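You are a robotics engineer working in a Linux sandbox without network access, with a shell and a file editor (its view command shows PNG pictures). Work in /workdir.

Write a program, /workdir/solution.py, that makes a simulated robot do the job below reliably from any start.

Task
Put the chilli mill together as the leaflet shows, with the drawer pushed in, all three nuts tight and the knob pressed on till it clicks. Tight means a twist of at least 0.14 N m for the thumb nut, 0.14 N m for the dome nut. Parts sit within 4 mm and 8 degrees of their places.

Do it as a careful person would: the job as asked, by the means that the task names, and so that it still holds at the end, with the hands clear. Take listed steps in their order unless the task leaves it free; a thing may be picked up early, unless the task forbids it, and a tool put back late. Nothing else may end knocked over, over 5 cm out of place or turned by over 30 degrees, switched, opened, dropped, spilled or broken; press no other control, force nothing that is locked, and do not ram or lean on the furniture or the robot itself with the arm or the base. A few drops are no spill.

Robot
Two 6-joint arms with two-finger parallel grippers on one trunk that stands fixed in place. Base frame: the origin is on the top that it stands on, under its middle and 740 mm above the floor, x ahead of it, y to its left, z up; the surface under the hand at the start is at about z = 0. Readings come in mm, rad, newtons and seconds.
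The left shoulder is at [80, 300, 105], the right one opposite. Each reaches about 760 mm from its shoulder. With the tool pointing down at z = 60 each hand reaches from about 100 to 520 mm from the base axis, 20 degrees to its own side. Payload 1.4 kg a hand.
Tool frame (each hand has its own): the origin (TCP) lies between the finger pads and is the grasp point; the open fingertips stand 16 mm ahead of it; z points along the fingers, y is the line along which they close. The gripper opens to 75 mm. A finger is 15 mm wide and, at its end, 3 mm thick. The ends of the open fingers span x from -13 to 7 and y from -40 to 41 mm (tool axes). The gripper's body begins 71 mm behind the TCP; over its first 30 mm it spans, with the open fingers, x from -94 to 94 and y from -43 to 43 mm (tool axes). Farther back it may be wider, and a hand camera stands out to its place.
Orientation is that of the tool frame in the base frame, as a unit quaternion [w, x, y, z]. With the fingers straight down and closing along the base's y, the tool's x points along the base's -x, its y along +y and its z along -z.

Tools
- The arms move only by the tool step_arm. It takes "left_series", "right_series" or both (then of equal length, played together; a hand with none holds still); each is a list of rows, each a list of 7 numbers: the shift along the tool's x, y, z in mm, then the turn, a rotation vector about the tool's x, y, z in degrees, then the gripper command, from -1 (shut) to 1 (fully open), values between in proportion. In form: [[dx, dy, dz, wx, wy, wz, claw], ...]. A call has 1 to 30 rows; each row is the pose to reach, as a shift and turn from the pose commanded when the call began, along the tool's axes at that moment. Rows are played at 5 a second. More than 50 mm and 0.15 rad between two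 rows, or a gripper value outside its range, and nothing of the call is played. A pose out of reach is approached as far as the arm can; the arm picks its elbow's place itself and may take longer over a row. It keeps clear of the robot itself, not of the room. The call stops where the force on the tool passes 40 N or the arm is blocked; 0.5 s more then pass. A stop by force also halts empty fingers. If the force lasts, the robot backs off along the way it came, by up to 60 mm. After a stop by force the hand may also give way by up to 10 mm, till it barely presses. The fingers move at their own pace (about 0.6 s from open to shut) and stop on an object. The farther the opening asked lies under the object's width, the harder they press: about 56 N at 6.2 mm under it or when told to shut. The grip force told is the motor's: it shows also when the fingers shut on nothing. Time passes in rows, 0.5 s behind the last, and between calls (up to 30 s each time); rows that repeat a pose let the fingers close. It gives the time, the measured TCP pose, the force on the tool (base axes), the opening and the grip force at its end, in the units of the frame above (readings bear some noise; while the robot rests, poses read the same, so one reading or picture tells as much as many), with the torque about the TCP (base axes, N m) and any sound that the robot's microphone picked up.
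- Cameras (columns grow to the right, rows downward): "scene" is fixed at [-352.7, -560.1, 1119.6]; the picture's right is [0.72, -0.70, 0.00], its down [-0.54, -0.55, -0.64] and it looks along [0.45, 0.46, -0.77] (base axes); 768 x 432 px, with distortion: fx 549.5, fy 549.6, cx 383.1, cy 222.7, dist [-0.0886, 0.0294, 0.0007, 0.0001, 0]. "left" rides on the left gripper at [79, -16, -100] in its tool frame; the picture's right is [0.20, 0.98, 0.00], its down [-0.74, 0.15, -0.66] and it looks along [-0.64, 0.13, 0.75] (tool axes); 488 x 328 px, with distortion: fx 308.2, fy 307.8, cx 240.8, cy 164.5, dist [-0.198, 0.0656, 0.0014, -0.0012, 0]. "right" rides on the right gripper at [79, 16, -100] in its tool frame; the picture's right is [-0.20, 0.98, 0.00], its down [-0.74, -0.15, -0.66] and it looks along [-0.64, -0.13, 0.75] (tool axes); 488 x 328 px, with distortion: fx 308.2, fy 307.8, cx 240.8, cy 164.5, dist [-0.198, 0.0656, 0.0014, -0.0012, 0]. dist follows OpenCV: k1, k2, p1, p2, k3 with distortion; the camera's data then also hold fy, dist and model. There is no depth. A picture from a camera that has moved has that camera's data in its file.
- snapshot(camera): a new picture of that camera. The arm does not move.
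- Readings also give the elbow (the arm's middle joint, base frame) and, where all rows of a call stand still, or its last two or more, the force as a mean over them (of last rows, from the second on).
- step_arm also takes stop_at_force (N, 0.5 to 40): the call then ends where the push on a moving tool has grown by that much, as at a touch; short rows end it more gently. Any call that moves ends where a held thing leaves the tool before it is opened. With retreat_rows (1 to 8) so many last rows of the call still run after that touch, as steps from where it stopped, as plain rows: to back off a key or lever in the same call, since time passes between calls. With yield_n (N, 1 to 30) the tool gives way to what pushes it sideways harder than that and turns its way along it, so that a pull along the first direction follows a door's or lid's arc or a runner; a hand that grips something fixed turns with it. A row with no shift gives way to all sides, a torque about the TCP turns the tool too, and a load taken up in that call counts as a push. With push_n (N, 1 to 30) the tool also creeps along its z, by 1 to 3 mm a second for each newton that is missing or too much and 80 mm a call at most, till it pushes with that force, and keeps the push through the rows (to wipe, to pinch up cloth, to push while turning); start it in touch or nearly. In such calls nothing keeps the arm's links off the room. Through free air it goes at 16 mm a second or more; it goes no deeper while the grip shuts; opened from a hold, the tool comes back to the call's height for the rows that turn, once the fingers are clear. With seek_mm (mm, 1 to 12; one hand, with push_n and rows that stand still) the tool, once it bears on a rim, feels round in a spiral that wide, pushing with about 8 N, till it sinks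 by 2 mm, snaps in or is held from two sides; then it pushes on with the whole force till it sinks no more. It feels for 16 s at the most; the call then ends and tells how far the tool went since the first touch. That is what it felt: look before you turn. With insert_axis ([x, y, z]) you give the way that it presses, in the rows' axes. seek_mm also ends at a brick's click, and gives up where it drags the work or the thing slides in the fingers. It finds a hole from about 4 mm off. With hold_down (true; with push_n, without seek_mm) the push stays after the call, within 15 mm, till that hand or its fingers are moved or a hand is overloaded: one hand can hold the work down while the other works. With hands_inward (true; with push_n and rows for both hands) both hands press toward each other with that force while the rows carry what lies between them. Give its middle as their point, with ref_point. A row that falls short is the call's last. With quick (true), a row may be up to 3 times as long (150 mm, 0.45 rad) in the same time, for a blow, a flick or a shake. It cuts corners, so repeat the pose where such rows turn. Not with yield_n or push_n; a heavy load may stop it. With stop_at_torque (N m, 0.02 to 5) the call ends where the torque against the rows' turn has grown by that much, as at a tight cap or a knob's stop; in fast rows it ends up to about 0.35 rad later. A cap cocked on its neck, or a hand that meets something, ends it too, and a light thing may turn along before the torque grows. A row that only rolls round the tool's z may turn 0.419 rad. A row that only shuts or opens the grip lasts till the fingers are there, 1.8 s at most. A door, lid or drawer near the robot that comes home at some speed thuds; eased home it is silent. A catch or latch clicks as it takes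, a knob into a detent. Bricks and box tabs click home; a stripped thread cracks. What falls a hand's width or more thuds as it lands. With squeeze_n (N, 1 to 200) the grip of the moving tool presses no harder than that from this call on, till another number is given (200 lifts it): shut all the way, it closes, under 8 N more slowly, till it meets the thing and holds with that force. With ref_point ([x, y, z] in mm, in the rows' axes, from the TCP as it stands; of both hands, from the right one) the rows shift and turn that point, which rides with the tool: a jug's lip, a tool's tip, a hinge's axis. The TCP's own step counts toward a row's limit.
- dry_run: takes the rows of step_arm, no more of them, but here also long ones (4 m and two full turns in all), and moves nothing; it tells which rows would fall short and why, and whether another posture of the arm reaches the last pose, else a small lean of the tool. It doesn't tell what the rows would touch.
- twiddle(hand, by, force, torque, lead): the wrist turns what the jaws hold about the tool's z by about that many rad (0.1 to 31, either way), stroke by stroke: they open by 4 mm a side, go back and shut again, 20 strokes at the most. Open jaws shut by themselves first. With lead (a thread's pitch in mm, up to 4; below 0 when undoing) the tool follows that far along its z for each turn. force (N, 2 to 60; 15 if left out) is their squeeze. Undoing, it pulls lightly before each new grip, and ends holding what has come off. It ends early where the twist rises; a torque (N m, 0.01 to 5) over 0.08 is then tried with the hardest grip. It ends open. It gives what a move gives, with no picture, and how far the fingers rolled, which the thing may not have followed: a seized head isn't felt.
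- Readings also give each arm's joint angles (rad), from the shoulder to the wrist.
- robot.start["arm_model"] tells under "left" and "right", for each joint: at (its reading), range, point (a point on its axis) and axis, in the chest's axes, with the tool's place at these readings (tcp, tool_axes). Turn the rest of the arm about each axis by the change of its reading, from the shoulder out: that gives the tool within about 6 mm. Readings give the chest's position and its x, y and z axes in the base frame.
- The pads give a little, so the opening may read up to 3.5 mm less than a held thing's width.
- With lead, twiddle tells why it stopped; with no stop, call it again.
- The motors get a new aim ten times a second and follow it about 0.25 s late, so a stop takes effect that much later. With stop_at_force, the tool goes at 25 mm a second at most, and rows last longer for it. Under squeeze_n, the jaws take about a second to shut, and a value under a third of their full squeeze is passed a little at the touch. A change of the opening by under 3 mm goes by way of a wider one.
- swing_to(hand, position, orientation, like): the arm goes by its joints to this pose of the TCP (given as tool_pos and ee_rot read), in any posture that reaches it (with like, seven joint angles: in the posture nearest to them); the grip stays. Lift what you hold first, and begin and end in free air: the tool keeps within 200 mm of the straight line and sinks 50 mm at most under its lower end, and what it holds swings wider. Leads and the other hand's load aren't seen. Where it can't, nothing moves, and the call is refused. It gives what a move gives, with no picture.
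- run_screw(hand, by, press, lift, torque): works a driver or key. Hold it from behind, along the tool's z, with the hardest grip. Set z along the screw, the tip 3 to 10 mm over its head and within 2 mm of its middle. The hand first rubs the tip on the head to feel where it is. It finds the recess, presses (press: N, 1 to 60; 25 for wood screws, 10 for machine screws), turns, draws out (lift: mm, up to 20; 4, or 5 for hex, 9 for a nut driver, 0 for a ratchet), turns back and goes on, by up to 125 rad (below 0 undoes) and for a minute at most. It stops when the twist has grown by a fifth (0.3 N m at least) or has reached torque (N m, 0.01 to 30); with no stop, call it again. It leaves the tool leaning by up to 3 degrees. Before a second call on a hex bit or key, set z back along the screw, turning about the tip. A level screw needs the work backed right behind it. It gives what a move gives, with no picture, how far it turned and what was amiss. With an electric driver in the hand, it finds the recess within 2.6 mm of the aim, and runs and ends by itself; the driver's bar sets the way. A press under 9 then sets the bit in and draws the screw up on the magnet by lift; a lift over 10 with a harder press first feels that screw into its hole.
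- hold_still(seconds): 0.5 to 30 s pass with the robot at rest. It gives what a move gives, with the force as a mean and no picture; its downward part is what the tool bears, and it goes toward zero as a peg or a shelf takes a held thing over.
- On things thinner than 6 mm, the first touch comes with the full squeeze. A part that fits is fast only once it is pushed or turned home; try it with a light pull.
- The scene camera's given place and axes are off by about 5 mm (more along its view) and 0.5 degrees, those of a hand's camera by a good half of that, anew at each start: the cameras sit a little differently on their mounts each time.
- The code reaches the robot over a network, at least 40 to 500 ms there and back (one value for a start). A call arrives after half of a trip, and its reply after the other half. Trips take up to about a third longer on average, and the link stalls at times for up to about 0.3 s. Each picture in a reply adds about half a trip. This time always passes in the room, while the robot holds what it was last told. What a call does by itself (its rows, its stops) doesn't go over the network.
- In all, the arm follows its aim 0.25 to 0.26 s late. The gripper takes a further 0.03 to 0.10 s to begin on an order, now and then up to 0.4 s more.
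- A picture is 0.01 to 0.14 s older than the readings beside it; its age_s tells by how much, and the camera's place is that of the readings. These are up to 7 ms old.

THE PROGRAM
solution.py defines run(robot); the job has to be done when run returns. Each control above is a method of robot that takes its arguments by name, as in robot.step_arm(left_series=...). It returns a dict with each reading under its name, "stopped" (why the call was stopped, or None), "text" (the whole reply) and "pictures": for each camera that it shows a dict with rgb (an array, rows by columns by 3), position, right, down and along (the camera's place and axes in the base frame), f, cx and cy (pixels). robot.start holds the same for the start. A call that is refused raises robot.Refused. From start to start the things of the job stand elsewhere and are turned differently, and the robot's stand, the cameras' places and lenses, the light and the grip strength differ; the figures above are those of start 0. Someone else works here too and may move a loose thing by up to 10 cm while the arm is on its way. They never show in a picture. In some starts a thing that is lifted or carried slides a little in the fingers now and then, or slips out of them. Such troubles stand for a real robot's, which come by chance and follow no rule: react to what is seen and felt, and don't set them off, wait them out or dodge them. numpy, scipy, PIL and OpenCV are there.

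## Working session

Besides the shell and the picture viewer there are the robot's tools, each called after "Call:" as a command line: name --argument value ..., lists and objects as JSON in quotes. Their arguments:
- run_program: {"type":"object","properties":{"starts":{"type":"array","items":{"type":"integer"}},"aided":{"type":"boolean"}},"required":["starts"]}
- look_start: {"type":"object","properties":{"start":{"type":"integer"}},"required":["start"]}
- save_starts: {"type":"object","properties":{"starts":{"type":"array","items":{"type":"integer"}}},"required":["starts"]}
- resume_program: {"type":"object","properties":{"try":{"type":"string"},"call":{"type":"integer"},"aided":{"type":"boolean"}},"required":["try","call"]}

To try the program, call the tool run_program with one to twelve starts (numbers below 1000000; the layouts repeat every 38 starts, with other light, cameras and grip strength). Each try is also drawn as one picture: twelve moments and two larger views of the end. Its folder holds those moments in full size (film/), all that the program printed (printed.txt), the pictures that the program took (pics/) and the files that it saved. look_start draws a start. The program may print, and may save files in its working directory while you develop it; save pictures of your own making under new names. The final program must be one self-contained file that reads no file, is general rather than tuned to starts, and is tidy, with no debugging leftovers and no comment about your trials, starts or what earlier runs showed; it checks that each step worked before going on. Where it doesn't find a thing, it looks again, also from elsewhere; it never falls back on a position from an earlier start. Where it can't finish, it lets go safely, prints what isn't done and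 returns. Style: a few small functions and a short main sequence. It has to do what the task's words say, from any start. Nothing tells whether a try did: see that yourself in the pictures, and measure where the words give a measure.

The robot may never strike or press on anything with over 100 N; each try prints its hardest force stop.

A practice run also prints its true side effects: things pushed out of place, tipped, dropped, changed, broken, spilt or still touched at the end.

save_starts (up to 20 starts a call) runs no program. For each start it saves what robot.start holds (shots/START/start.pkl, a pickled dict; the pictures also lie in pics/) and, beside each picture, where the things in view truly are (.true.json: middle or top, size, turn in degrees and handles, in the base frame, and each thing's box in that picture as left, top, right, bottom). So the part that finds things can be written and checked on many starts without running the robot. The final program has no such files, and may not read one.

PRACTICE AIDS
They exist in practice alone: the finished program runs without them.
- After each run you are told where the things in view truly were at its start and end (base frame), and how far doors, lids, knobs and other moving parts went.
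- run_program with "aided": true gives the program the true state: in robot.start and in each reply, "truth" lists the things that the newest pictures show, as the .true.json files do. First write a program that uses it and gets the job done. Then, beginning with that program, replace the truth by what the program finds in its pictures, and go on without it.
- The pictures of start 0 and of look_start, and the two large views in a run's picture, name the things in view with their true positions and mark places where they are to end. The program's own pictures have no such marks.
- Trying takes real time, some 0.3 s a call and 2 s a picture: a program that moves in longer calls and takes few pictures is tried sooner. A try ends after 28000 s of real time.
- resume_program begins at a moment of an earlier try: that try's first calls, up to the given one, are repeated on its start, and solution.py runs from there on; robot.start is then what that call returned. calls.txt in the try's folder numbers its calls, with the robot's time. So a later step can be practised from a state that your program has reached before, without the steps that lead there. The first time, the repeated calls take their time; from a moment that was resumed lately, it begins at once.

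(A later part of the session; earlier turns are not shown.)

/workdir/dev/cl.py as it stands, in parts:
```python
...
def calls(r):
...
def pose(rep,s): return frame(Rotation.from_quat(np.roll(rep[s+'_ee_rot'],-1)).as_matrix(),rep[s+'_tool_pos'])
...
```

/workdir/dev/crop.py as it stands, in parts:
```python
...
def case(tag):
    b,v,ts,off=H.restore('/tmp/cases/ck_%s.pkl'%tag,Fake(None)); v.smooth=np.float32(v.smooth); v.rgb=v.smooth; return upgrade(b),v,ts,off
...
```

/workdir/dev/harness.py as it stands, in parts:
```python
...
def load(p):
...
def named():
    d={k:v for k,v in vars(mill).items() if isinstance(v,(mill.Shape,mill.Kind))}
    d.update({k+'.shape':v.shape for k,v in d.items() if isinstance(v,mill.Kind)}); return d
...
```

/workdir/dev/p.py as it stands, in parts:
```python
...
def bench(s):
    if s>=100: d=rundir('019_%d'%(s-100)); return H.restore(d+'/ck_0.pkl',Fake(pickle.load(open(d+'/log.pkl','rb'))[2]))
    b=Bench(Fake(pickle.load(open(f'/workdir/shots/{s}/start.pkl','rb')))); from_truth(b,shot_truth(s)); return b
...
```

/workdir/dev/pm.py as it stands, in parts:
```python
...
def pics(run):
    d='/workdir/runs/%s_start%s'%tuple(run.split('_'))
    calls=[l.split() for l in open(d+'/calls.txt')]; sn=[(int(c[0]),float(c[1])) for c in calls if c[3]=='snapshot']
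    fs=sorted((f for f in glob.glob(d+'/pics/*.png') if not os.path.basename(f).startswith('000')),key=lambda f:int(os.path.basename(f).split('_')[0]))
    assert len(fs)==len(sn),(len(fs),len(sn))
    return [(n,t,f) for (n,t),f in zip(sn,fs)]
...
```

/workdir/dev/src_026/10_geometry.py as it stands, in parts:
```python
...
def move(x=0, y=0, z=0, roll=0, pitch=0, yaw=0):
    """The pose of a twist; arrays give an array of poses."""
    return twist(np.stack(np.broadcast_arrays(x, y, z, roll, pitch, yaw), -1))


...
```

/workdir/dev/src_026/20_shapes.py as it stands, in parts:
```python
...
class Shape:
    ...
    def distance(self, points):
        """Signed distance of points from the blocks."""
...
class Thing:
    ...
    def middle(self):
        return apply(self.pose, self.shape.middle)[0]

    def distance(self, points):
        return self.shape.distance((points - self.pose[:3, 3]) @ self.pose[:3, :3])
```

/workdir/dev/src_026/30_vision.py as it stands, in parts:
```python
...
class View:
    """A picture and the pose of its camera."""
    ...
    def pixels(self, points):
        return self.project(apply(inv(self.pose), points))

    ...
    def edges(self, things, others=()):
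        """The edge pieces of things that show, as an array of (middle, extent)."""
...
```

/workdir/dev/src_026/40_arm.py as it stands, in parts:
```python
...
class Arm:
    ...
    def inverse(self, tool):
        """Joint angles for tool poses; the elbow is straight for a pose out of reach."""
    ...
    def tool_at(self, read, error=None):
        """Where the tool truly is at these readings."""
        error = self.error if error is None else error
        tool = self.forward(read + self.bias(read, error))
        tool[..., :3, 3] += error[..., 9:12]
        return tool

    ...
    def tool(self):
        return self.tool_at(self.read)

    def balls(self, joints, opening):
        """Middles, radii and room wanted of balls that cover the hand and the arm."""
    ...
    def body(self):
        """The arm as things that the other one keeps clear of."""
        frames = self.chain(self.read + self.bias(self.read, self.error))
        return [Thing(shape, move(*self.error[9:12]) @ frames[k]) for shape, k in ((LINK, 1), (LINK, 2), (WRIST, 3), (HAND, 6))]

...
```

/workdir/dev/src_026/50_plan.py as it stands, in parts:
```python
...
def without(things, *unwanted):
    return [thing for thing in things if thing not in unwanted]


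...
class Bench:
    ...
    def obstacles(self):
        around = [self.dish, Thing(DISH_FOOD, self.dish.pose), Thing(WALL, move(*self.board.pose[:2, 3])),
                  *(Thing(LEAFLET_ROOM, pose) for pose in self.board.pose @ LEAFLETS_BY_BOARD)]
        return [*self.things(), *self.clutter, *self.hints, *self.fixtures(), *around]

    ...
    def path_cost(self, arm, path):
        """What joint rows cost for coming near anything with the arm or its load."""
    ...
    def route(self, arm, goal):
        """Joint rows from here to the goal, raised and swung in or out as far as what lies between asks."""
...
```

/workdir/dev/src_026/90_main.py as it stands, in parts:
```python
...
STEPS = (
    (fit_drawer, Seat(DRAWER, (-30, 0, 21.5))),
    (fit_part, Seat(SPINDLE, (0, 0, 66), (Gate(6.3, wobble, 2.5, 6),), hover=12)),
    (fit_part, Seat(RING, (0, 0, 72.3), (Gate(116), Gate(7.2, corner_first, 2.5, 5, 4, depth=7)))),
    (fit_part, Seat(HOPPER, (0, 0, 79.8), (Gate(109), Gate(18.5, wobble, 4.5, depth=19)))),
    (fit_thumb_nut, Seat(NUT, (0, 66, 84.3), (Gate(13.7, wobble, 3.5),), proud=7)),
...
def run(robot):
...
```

View /tmp/a.png

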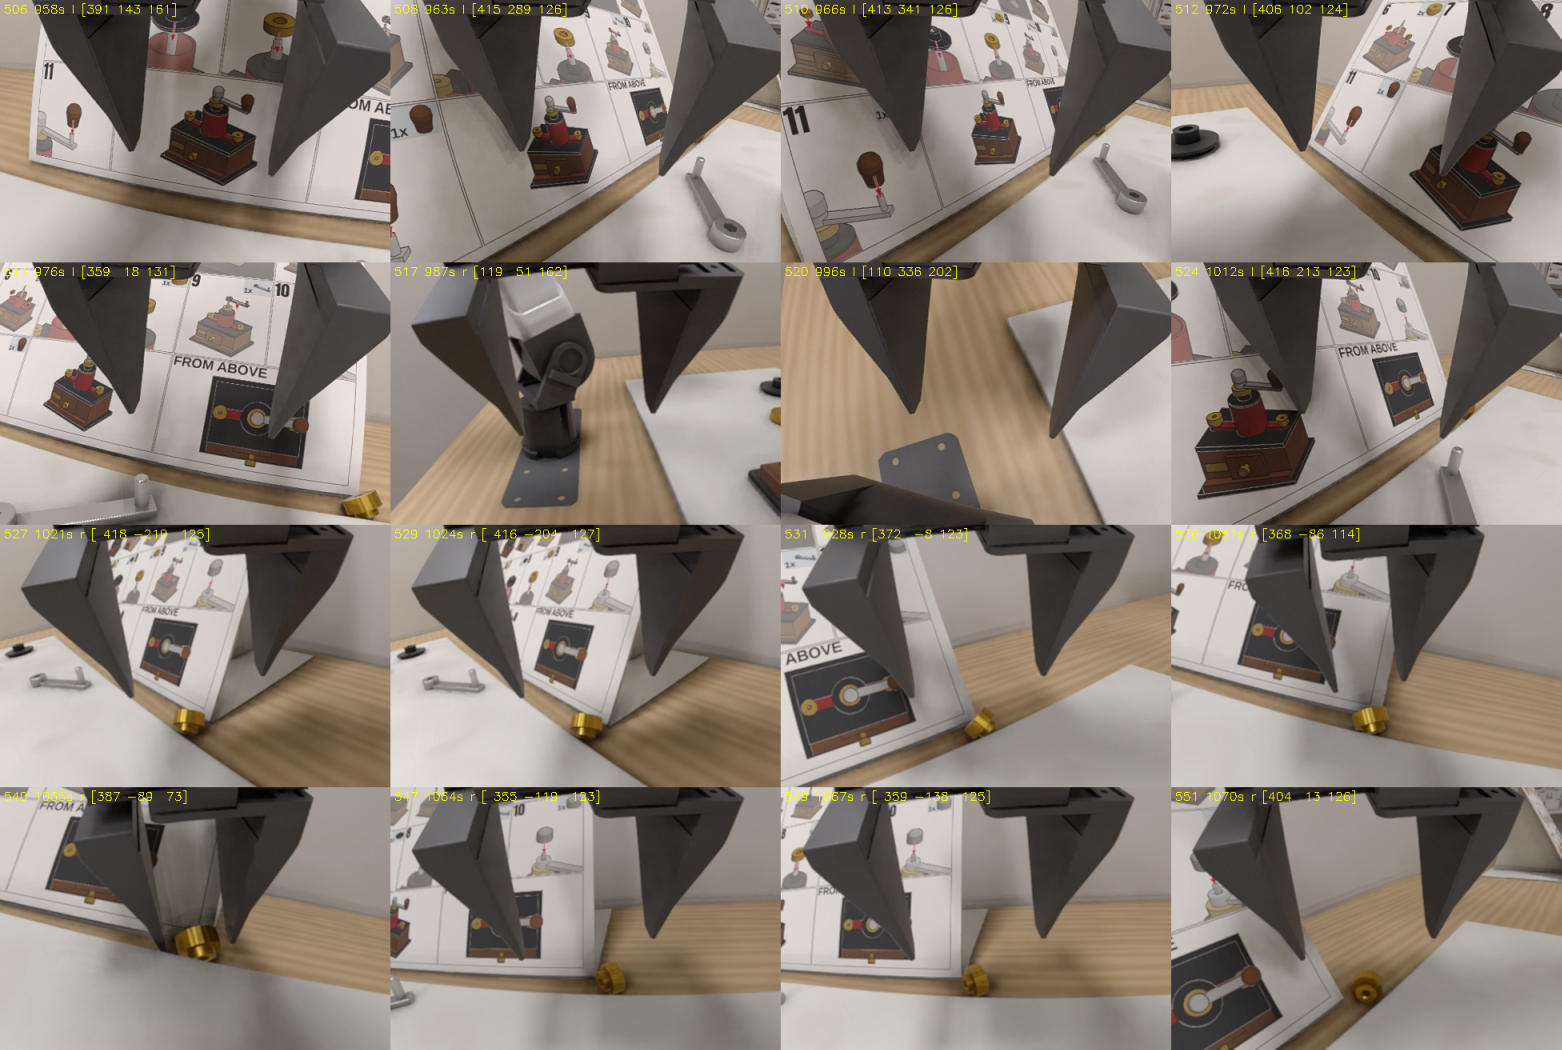

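```bash
cd /workdir/dev; cat > un.py <<'E'
"""rebuild arm postures of an unaided run from its pictures"""
from p import *
from pm import pics
import json,cv2,harness as H
np.set_printoptions(precision=2,suppress=True,linewidth=200)
def picture(f):
    j=json.load(open(f[:-3]+'json')); j['rgb']=cv2.imread(f)[...,::-1]; return j
def setup(run,steps):
    s=int(run.split('_')[1]); b=bench(s%38)
    for f,seat in STEPS[:steps]:
        ps=[p for p in b.loose if p.kind is seat.kind]
        if ps: b.loose.remove(ps[0])
        b.fitted.append(Thing(seat.kind.shape,b.case.pose@move(*seat.place),seat.kind))
    for a in b.arms: a.read=a.parked
    return b
def posture(b,run,n):
    f=[p for p in pics(run) if p[0]==n][0][2]; a=b.arms['right' in f]; v=View(picture(f)); a.read=a.inverse(v.pose@inv(a.stated_mount)); return a,v
NAME={id(v):k for k,v in H.named().items()}
def why(s,arm,path):
    points, radii, room = arm.balls(path, arm.opening); by={}
    for t in without(s.obstacles()+arm.twin.body(),arm.load):
        g=(t.distance(points)-radii); 
        if g.min()<25: i=np.unravel_index(g.argmin(),g.shape); by[NAME.get(id(t.shape))]=(round(g.min()),int(i[0]),int(i[1]))
    return by
E
cat > /tmp/u1.py <<'E'
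import sys; sys.path.insert(0,'/workdir/dev')
from un import *
b=setup('026_200',5); print(b.case.pose[:3,3],[(p.kind.name,p.middle.round()) for p in b.loose])
for n0,n1 in ((517,None),(None,517),(520,524),(524,None),(None,527)):
    for x in b.arms: x.read=x.parked
    if n1: a,v=posture(b,'026_200',n1); goal=a.read
    if n0: a,v=posture(b,'026_200',n0)
    else: a.read=a.parked
    if not n1: goal=a.parked
    a.opening=75
    p=b.route(a,goal); print(n0,n1,a.side,a.read,len(p),'cost %.0f'%b.path_cost(a,p),why(b,a,p)); print(a.tool_at(p)[::2,:3,3].round().T)
E
OPENBLAS_NUM_THREADS=1 python /tmp/u1.py
```

```text
[315.5 110.   10. ] [('lid', array([403., 367.,  21.])), ('spacer ring', array([344., 283.,  16.])), ('crank', array([441., 101.,  23.])), ('thumb nut', array([469., -28.,  18.])), ('dome nut', array([126., 117.,  10.])), ('knob', array([ 284., -269.,   28.]))]
517 None right [ 1.42 -1.05  1.02  1.14 -0.14 -0.26] 20 cost 0 {}
[[ 136.  201.  247.  273.  279.  266.  264.  274.  272.  258.]
 [ 158.  102.   35.  -37. -110. -176. -230. -282. -334. -384.]
 [ 119.  158.  191.  218.  239.  255.  260.  260.  260.  260.]]
None 517 right [-0.52 -1.86  1.28  1.73 -0.   -0.  ] 20 cost 0 {}
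[[ 252.  270.  275.  267.  260.  277.  276.  255.  214.  154.]
 [-396. -347. -295. -243. -192. -127.  -56.   17.   86.  146.]
 [ 260.  260.  260.  260.  257.  244.  224.  198.  166.  129.]]
520 524 left [ 1.05 -1.78  2.02  1.61  0.01 -0.06] 21 cost 7 {'LEAFLET_ROOM': (12, 20, 0)}
[[116. 144. 189. 240. 293. 347. 396. 439. 472. 492. 495.]
 [388. 402. 415. 416. 403. 378. 337. 284. 218. 142. 122.]
 [102. 123. 126. 128. 129. 129. 128. 126. 124. 121.  77.]]
524 None left [-0.32 -1.05  1.15  1.04  0.34  0.59] 13 cost 0 {'LEAFLET_ROOM': (23, 0, 0)}
[[489. 458. 413. 356. 291. 266. 246.]
 [137. 195. 246. 287. 317. 360. 408.]
 [ 92. 146. 192. 229. 255. 260. 260.]]
None 527 right [-0.52 -1.86  1.28  1.73 -0.   -0.  ] 13 cost 7 {'LEAFLET_ROOM': (12, 12, 1)}
[[ 258.  272.  322.  380.  430.  468.  493.]
 [-384. -333. -302. -269. -225. -174. -117.]
 [ 260.  260.  245.  216.  177.  129.   74.]]
```

```bash
cd /workdir/dev; cat > /tmp/u2.py <<'E'
import sys; sys.path.insert(0,'/workdir/dev')
from un import *
run=sys.argv[1]; b=setup(run,int(sys.argv[2])); ims=[]
for n in map(int,sys.argv[3:]):
    a,v=posture(b,run,n); im=np.uint8(255*(v.rgb[...,::-1]/255)**.75).copy()
    for p in v.pixels(v.edges([b.case,*b.fitted,b.board])[:,0]).round().astype(int): im[p[1],p[0]]=(0,255,0)
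    im=im[::-1,::-1].copy(); cv2.putText(im,'%d %s %s'%(n,a.side,a.tool[:3,3].round()),(4,16),0,.5,(0,255,255),1); ims.append(im)
ims+=[ims[0]*0]*(-len(ims)%3); cv2.imwrite('/tmp/a.png',np.vstack([np.hstack(ims[i:i+3]) for i in range(0,len(ims),3)]))
E
OPENBLAS_NUM_THREADS=1 python /tmp/u2.py 026_200 5 486 488 490 493 496 498 501 503 517 527 529 531
```

```text
(no output)
```

View /tmp/a.png

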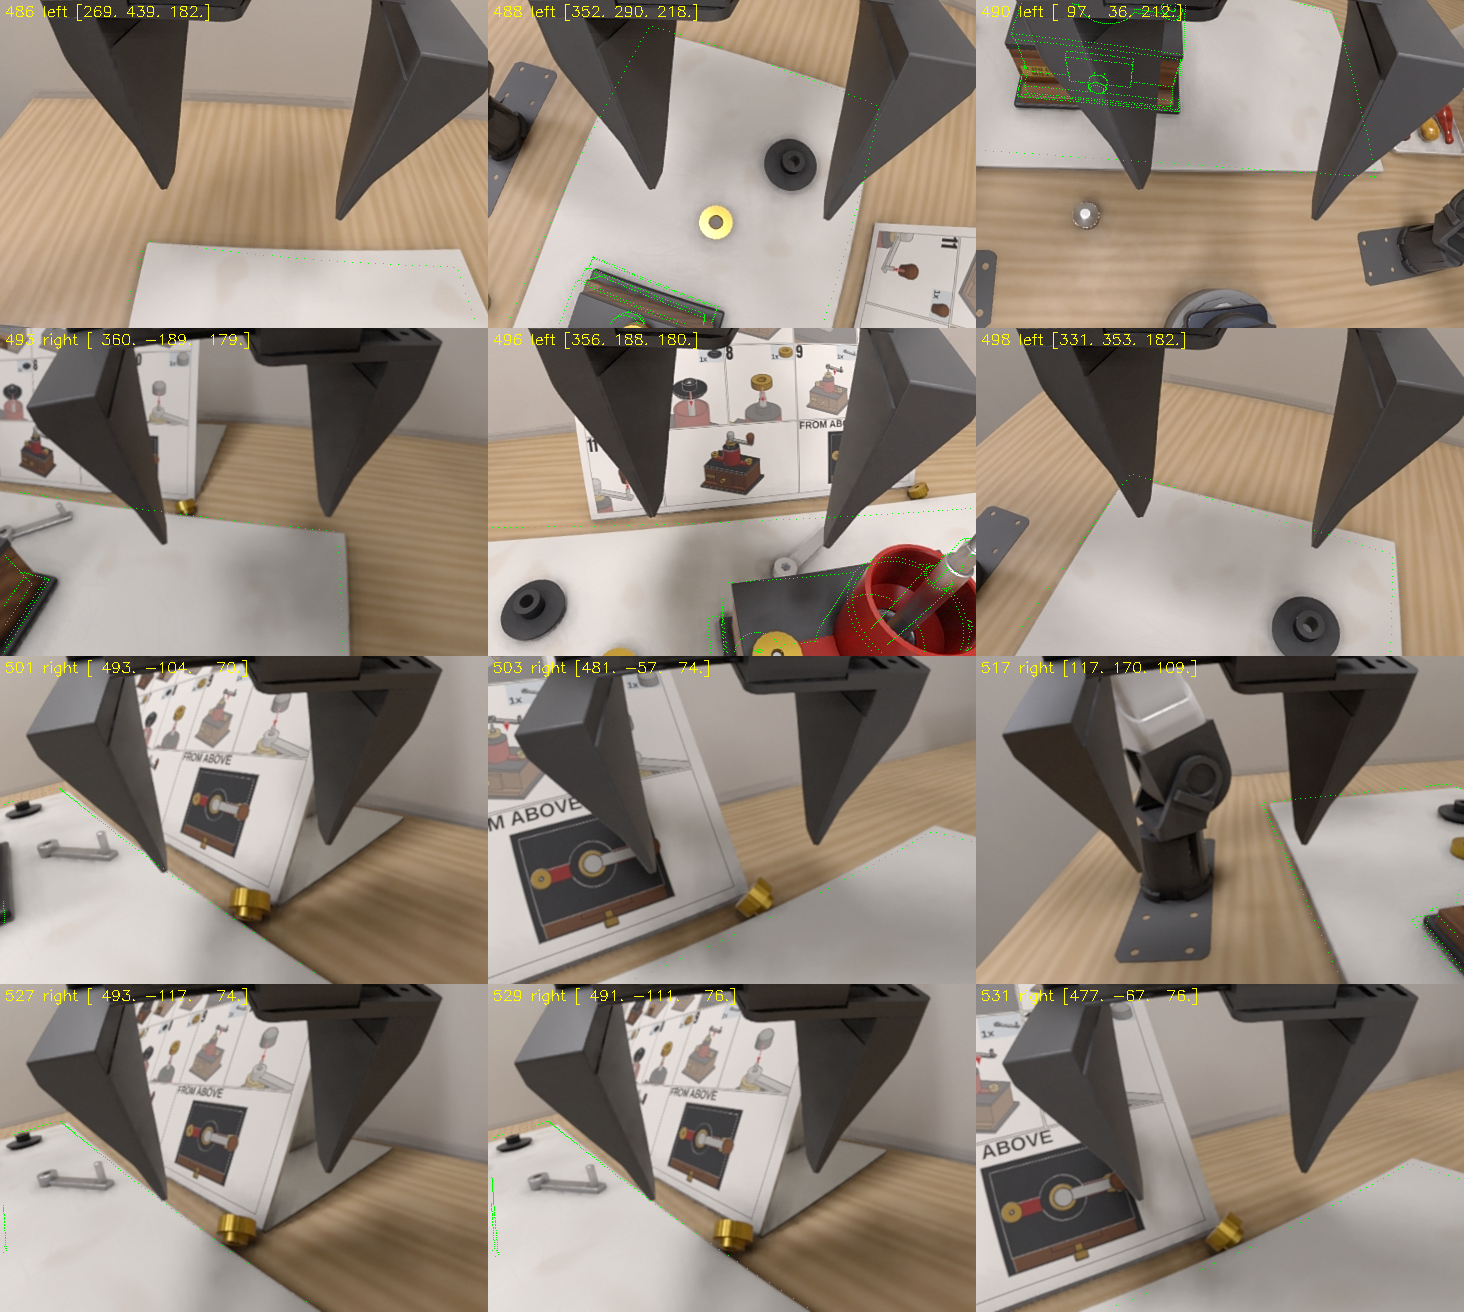

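```bash
cd /workdir/dev; cat > cs.py <<'E'
import sys
for run in sys.argv[1:]:
    d='/workdir/runs/%s_start%s'%tuple(run.split('_')); C=[l.split() for l in open(d+'/calls.txt')]; s=''
    for i,c in enumerate(C):
        if i%50==0: s+=' [%s %.0fs]'%(c[0],float(c[1]))
        s+={'step_arm':'.','snapshot':'o','dry_run':'d','swing_to':'W'}[c[3]]
    print(run,s)
E
python cs.py 026_194 026_199 026_195 026_191 026_192
```

```text
026_194  [1 1s]W..W..o..o..o..o.o.o.odd..o....o..o.W..ddddd...o.. [51 137s]..o..o.o.o..o..o..o.......odddd..o..o..o.o.....o.o [101 213s]......o..o..odddd..o..o..o.o...o..o......o......o. [151 280s].o..odddd..o...o...o..o.o......o....o..o..o..oW... [201 345s]o.dddd..o..o..o..o.o....o..o..o..o.....o..o..o..o. [251 454s].o..o..o..o.o.o.o.o..o......o......o......W..o.... [301 562s]W..o..o.oW...o.dddd..o...o..o.o..o..o..o...o...... [351 650s]..o..o..o..o..o..o..o.o.o.o.o..o.......o.......o.. [401 804s].W..o...W..o.ddddW..o..o.o.o.odddd..o...o..o..o.o. [451 886s].o..o..o..o..odd..o....o..o.o..o...odddd..o.o..... [501 961s].o..o.o......o..o..o..o.dd..o...o......o.......o.. [551 1030s].....o..W...o.o...o.ddddddddddddddddddd..odd..o... [601 1178s].o.o..o..o..o...o..o.o.dddd..o.....o..o.o......o.. [651 1256s]o..o..odddd..o..o.o.o..o.o.o.o..o..o.o.o.o.o.o..o. [701 1388s].o.o.o.o..o..o.o.o..o.o.o.o..o.o.o..o..o.o.o.o.o.o [751 1547s]..o..o.o.o.o.o.o.o.o.o..o..o.o.o.o..o..o..o..o.o.o [801 1683s].o..o.o.o..o..o.o.o.o.o..o..o.o..o..o.o.o.o.o.o.o. [851 1826s]o.o.o.o.o.o.o.o.o.o..o..o.o.o..o.o.o.o..o.o.o.o..o [901 1974s]..o.o..o.o.o.o.o..o.o..o.o..o.o.o..o.o..o.o..o.o.o [951 2118s]..o.o.o..o..o.o..o.o.o.o.o.o.o..o.o..o.o.o.o.o..o. [1001 2259s]o..o.o.o..o..o.o..o.o.o..o..o.o..o.o..o..o..o..o.o [1051 2418s]..o.o.o.o.o..o.o..o.o.o..o..o.o..o..o.o.o..o.o.o.o [1101 2563s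]..o.o.o..o.o..o.o.o..o..o.o..o.o..o..o..o.o..o..o. [1151 2723s]o.o.o.
026_199  [1 1s]W..W..o..o..o.o..o.o.o..o..o.o..o.o..o.o.o.o.o.o.. [51 199s]o.o.o.o.o.o.o.o..o.odd.o.o.odd.o...o.o.o..o.o....o [101 339s]...oddddd..o.o..o..o.o..o.o..o..o...o......odddd.. [151 422s]o..o..o.o......o......o......o.o..o......o..o..o.. [201 516s]o....o.o...o..o..o...o..o......o..o..o.o...o..o.o. [251 635s]o..o..o..o..o.o..o.o..o.o..o.o.o.o.o.odddd..o..o.. [301 780s]o.o..o..o......o..o..odd..o...o.o..o.o......o...od [351 858s]ddd...o..o..o.o......o......o....o..o..o.dddd.o... [401 934s]o..o.o....o......o......o..o..odddd..o...o..o.o... [451 1011s]...o......o......o......o..o..o....o........o..o.. [501 1107s]o..o..o..o..o..o.o.o.o..o...........o.....W..o...W [551 1240s]..o.ddddW..o.....o..o.o...o..o..o..o......o..o..o. [601 1347s].o..o..o..o.o.o.o.o.o..o.......o....W..o........W. [651 1472s].o.ddddW..o..o...odddd..o..o...o..o.o..o......o..o [701 1554s]..o..o..o.dddd..o......o..o..o.W....o.o.o.odddd..o [751 1645s]..o..o.o......o......o..o..o..o.ddddW..o..o.o..o.o [801 1720s]......o......o..o..o..o.dddd..o..o.o.o.o.o...o..o. [851 1823s]o..o..o.o..o..o.o..o.o..o..o..o..o..o.o..o.o.o.o.. [901 2008s].o..o.o..o.o..o..o.o.o..o.o.o..o.o.o.o..o.o.o.o.o. [951 2170s]o.o.o..o..o.o..o..o..o.o..o.o.odddd..o...o......o. [1001 2284s].W..W...o.dddd..o..o.o.o.o.o.o.o.o.o.o.o.o.o.o..o. [1051 2419s].o..o.o.o..o.o..o..o.o.o.o.o.o.o..o..o.o..o..o.o.. [1101 2568s]o..o..o.o.o..o.o..o..o..o.o..o.o.o.o..o.o..o..o.o. [1151 2765s]o..o.o.o.o..o.o.o.o.odd..odd..o......o..o.....o... [1201 2901s]o.o.o.o.o.o.o.o.o.o.o.o..o..o.o..o...o.o..o.o.o.o. [1251 3071s]o..o.o.o..o.o.o..o.o..o.o..o..o.o..o..o.o..o.o..o. [1301 3234s].o.o..o.o.o..o.o..o.o.o..o.o..o..o.o..o.o..o.o..o. [1351 3383s]o..o.o.o.o.o.
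026_195  [1 1s]W..W..o..o..o.o.o..o..o.o..o..oddddd.o....o..o.W.. [51 123s]..o.o.oddddd..o....o..o.o..o..o..oW...o.........o. [101 218s]dddd..o.o..o..o..o....o...odddd..o...o..o.o......o [151 276s]......o..o..odddd..o...o..o.o..o......o..o..o.dddd [201 344s].o..o..o.o...o..o..o..odddd..o...o..o.o....o..o..o [251 411s]...o.....o..o..o..o..o..o..o.o.o.o.o.o..o......... [301 557s]o...W..o...W..o.ddddW..o..o..o.o....o.o..o..o..o.. [351 631s]....o..o..o..o..o..o..o..o.o.o.o.o..o.......o..... [401 765s]......o....W..o.....W..odddd..o.o..o.o......o..... [451 833s].o....o..o..o..o..o..oW...o.dddd..o...o.o..o.o...o [501 928s]..o..o..o..o.o..odd..o..W.ddW..o..o..o.o.o...o..o. [551 1032s]...o.dddd..o..o..o.o......o...o..o..o..o.dddd..o.. [601 1121s]..W.W.W.W.W.oW...o..o.o......o......o..o..o...o... [651 1182s]...o....o..o..o..o..o..o..o..o..o..o..o.o.o.o.o.o. [701 1324s].o..........o.....o......o....W..o......W..oW..o.d [751 1414s]ddd..o..o..o.o.oo..o..o.o......o..o.
026_191  [1 1s]W..W..o..o..o.o..o.o..o..o..o.o.o..o.o.o.o.dd.o... [51 163s].o..o.o.o...oddddd..o.o..o.o......o....o..o..o..o. [101 232s]......odddd..o..o.odddd..o...o..o.o......o......o. [151 314s].o..o.dddd...o......o.....o..o.o....o...o..o..oddd [201 385s]d..o...o..o.o....o......o.....o..o..o..o..o.o.dddd [251 463s]..o..o..o.o....o..o..o..o.....o..o..o..o..o..o..o. [301 599s].o.o.o.o..o...........o...W..o...W..o.ddddW..o..o. [351 683s].o..o..o.o...o..o.....o..o..o..o......o..o..o..o.. [401 796s]o..o..o..o.o.o.o..o.......o.......W..o....W..o.ddd [451 910s]dW..o..o.odddd..o...o.o..o.o.....o..o..o..o..o..od [501 995s]ddd..o.o..o.o......o..o..o..o.dddd..o...o..o.o.... [551 1073s]..o..o..o..odddd..o..o.o.o.odddd..o...o..o.o..o... [601 1154s]o..o..o..o........o......o..o..o..o..o..o..o..o..o [651 1293s].o.o.o.o.o.o.o..o....W..o......W..oW..o.dddd..o...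 [701 1380s]o..o.o.oo.....o..o..o.o..o.
026_192  [1 1s]W..W..o..o..o.o..o.o.o..o.o.dd...o.....o..o.o..o.. [51 152s].odd...o....o..o.o....o...oddddd..o..o.o.o..o.o... [101 212s]o..o..o....o.........o.dddd..o..o..o..o.o.....o..o [151 291s]..odddd..o...o.....o..o.o..o....o..o..o.dddd.o...o [201 352s]..o.o..o......o......o..o..o.dddd..o..o.......o.od [251 428s]ddd...o..o..o.o....o...o....o......o..o......o...o [301 487s]......o....o..o...o.........o...o...o..o.odddd..o. [351 563s].o.....o..o..o......o.....o...o...o..o......o..o.. [401 628s]o......o......o......o..o..o....o.....o..o..o..o.. [451 730s]o..o..o.o.o.o.o..o........o......o...W..o.......W. [501 846s].o..o.o.odddd..o.....o..o.o......o...o..o..oW...o. [551 924s].....o..o..o..o..o..o..o.o.o.o..o.......o........o [601 1065s]......o....W..o....W..o.ddddW..o..o..o.o......o... [651 1139s]..o..o..o..o..o..o...odddd..o......o..o..o..o..... [701 1223s].o..o..o..o.dddd...o..dd..o...o..o.o....o...odddd. [751 1305s].o..o..o.o......o......o..o..o..odddd...odddd..o.. [801 1368s]....o.......o....o..o.o......o.o......o..o..o..o.. [851 1426s].......o......o..o..o..o..o..o..o..o..o..o..o..o.. [901 1553s]o.o.o.o.o.o.o.o.o.o.o.o.o..o........o.....o....... [951 1661s].o.....o...W..o...W..oW..o.dddd..o....o.o..o.o..oo [1001 1724s].....o..o.o..o.
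```

View /workdir/runs/026_start194/film.png

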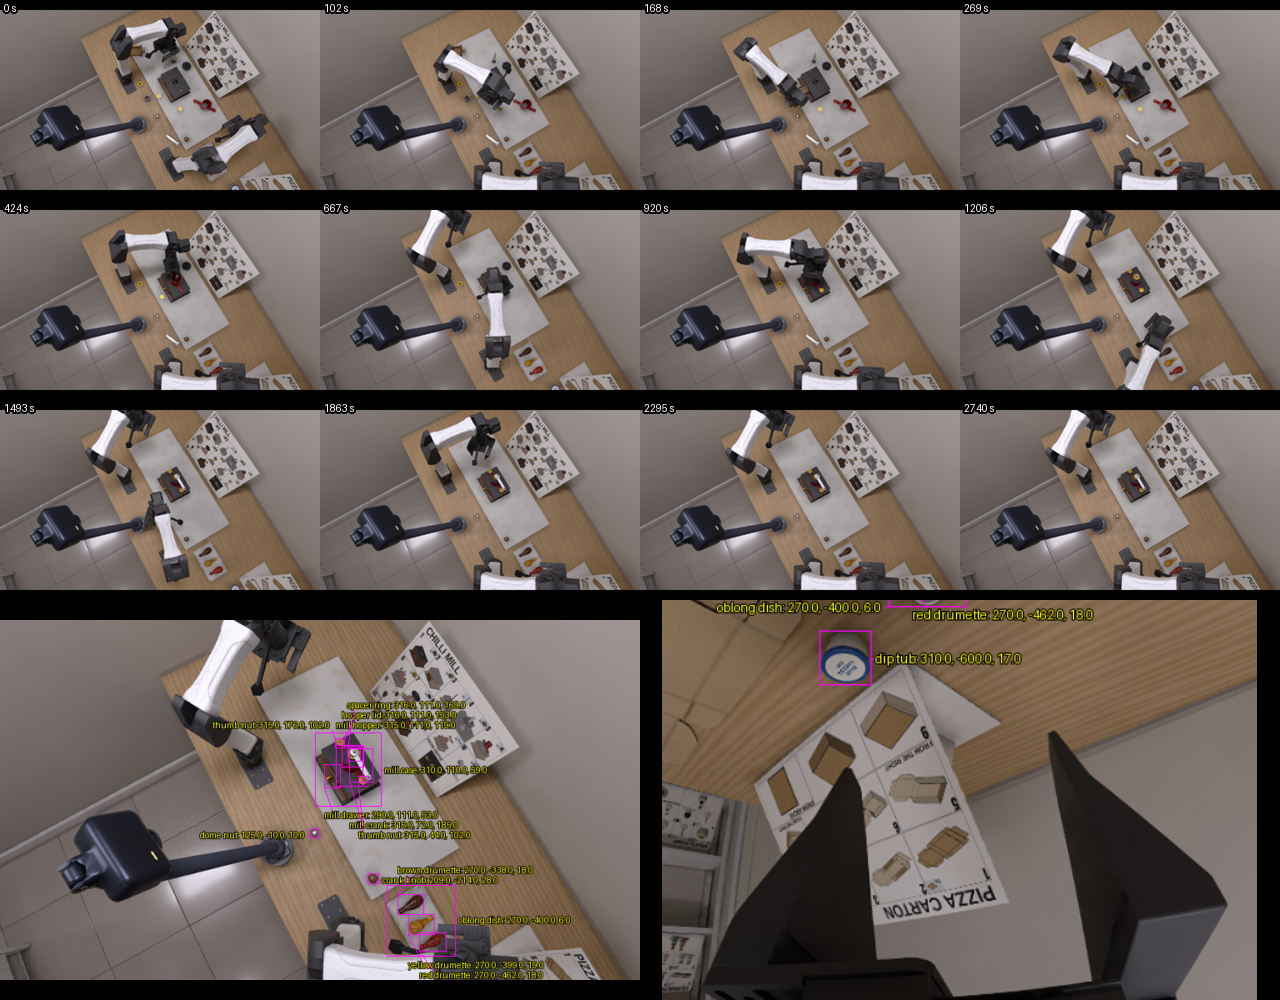

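```bash
cd /workdir/dev; wc -l src/*; ls; ls /workdir; ls /workdir/tries 2>/dev/null | tail -20
```

```text
    71 src/10_geometry.py
   216 src/20_shapes.py
   183 src/30_vision.py
   394 src/40_arm.py
   257 src/50_plan.py
    94 src/60_find.py
   300 src/65_search.py
   206 src/70_handle.py
   389 src/80_fit.py
    61 src/90_main.py
  2171 total
__pycache__
again.py
build.py
bundle.py
cal.py
cal0.py
cams.pkl
case.py
cases.py
cl.py
cl2.py
crop.py
cs.py
devsolution.txt
dm.py
e1.py
e2.py
e3.py
ed.py
eng.py
exp.py
fk.py
free.txt
g.sh
gfit.py
gfit2.py
gfit3.py
guardmap.py
harness.py
kin.py
lint.py
mill.py
mont.py
nf.py
o.sh
o1.py
o1s.py
ov.py
p.py
parts.py
pm.py
r1.py
r2.py
r3.py
r4.py
rec.py
replay.py
sl.py
src
src_015
src_019
src_020
src_021
src_022
src_023
src_024
src_025
src_026
sv.py
sweeps.py
t1.py
t2.py
t3.py
tab.py
tr.py
truth.py
ts.py
un.py
vv.py
why.py
z.py
zc.py
zz.py
dev
pics
runs
shots
solution.py
start0
```

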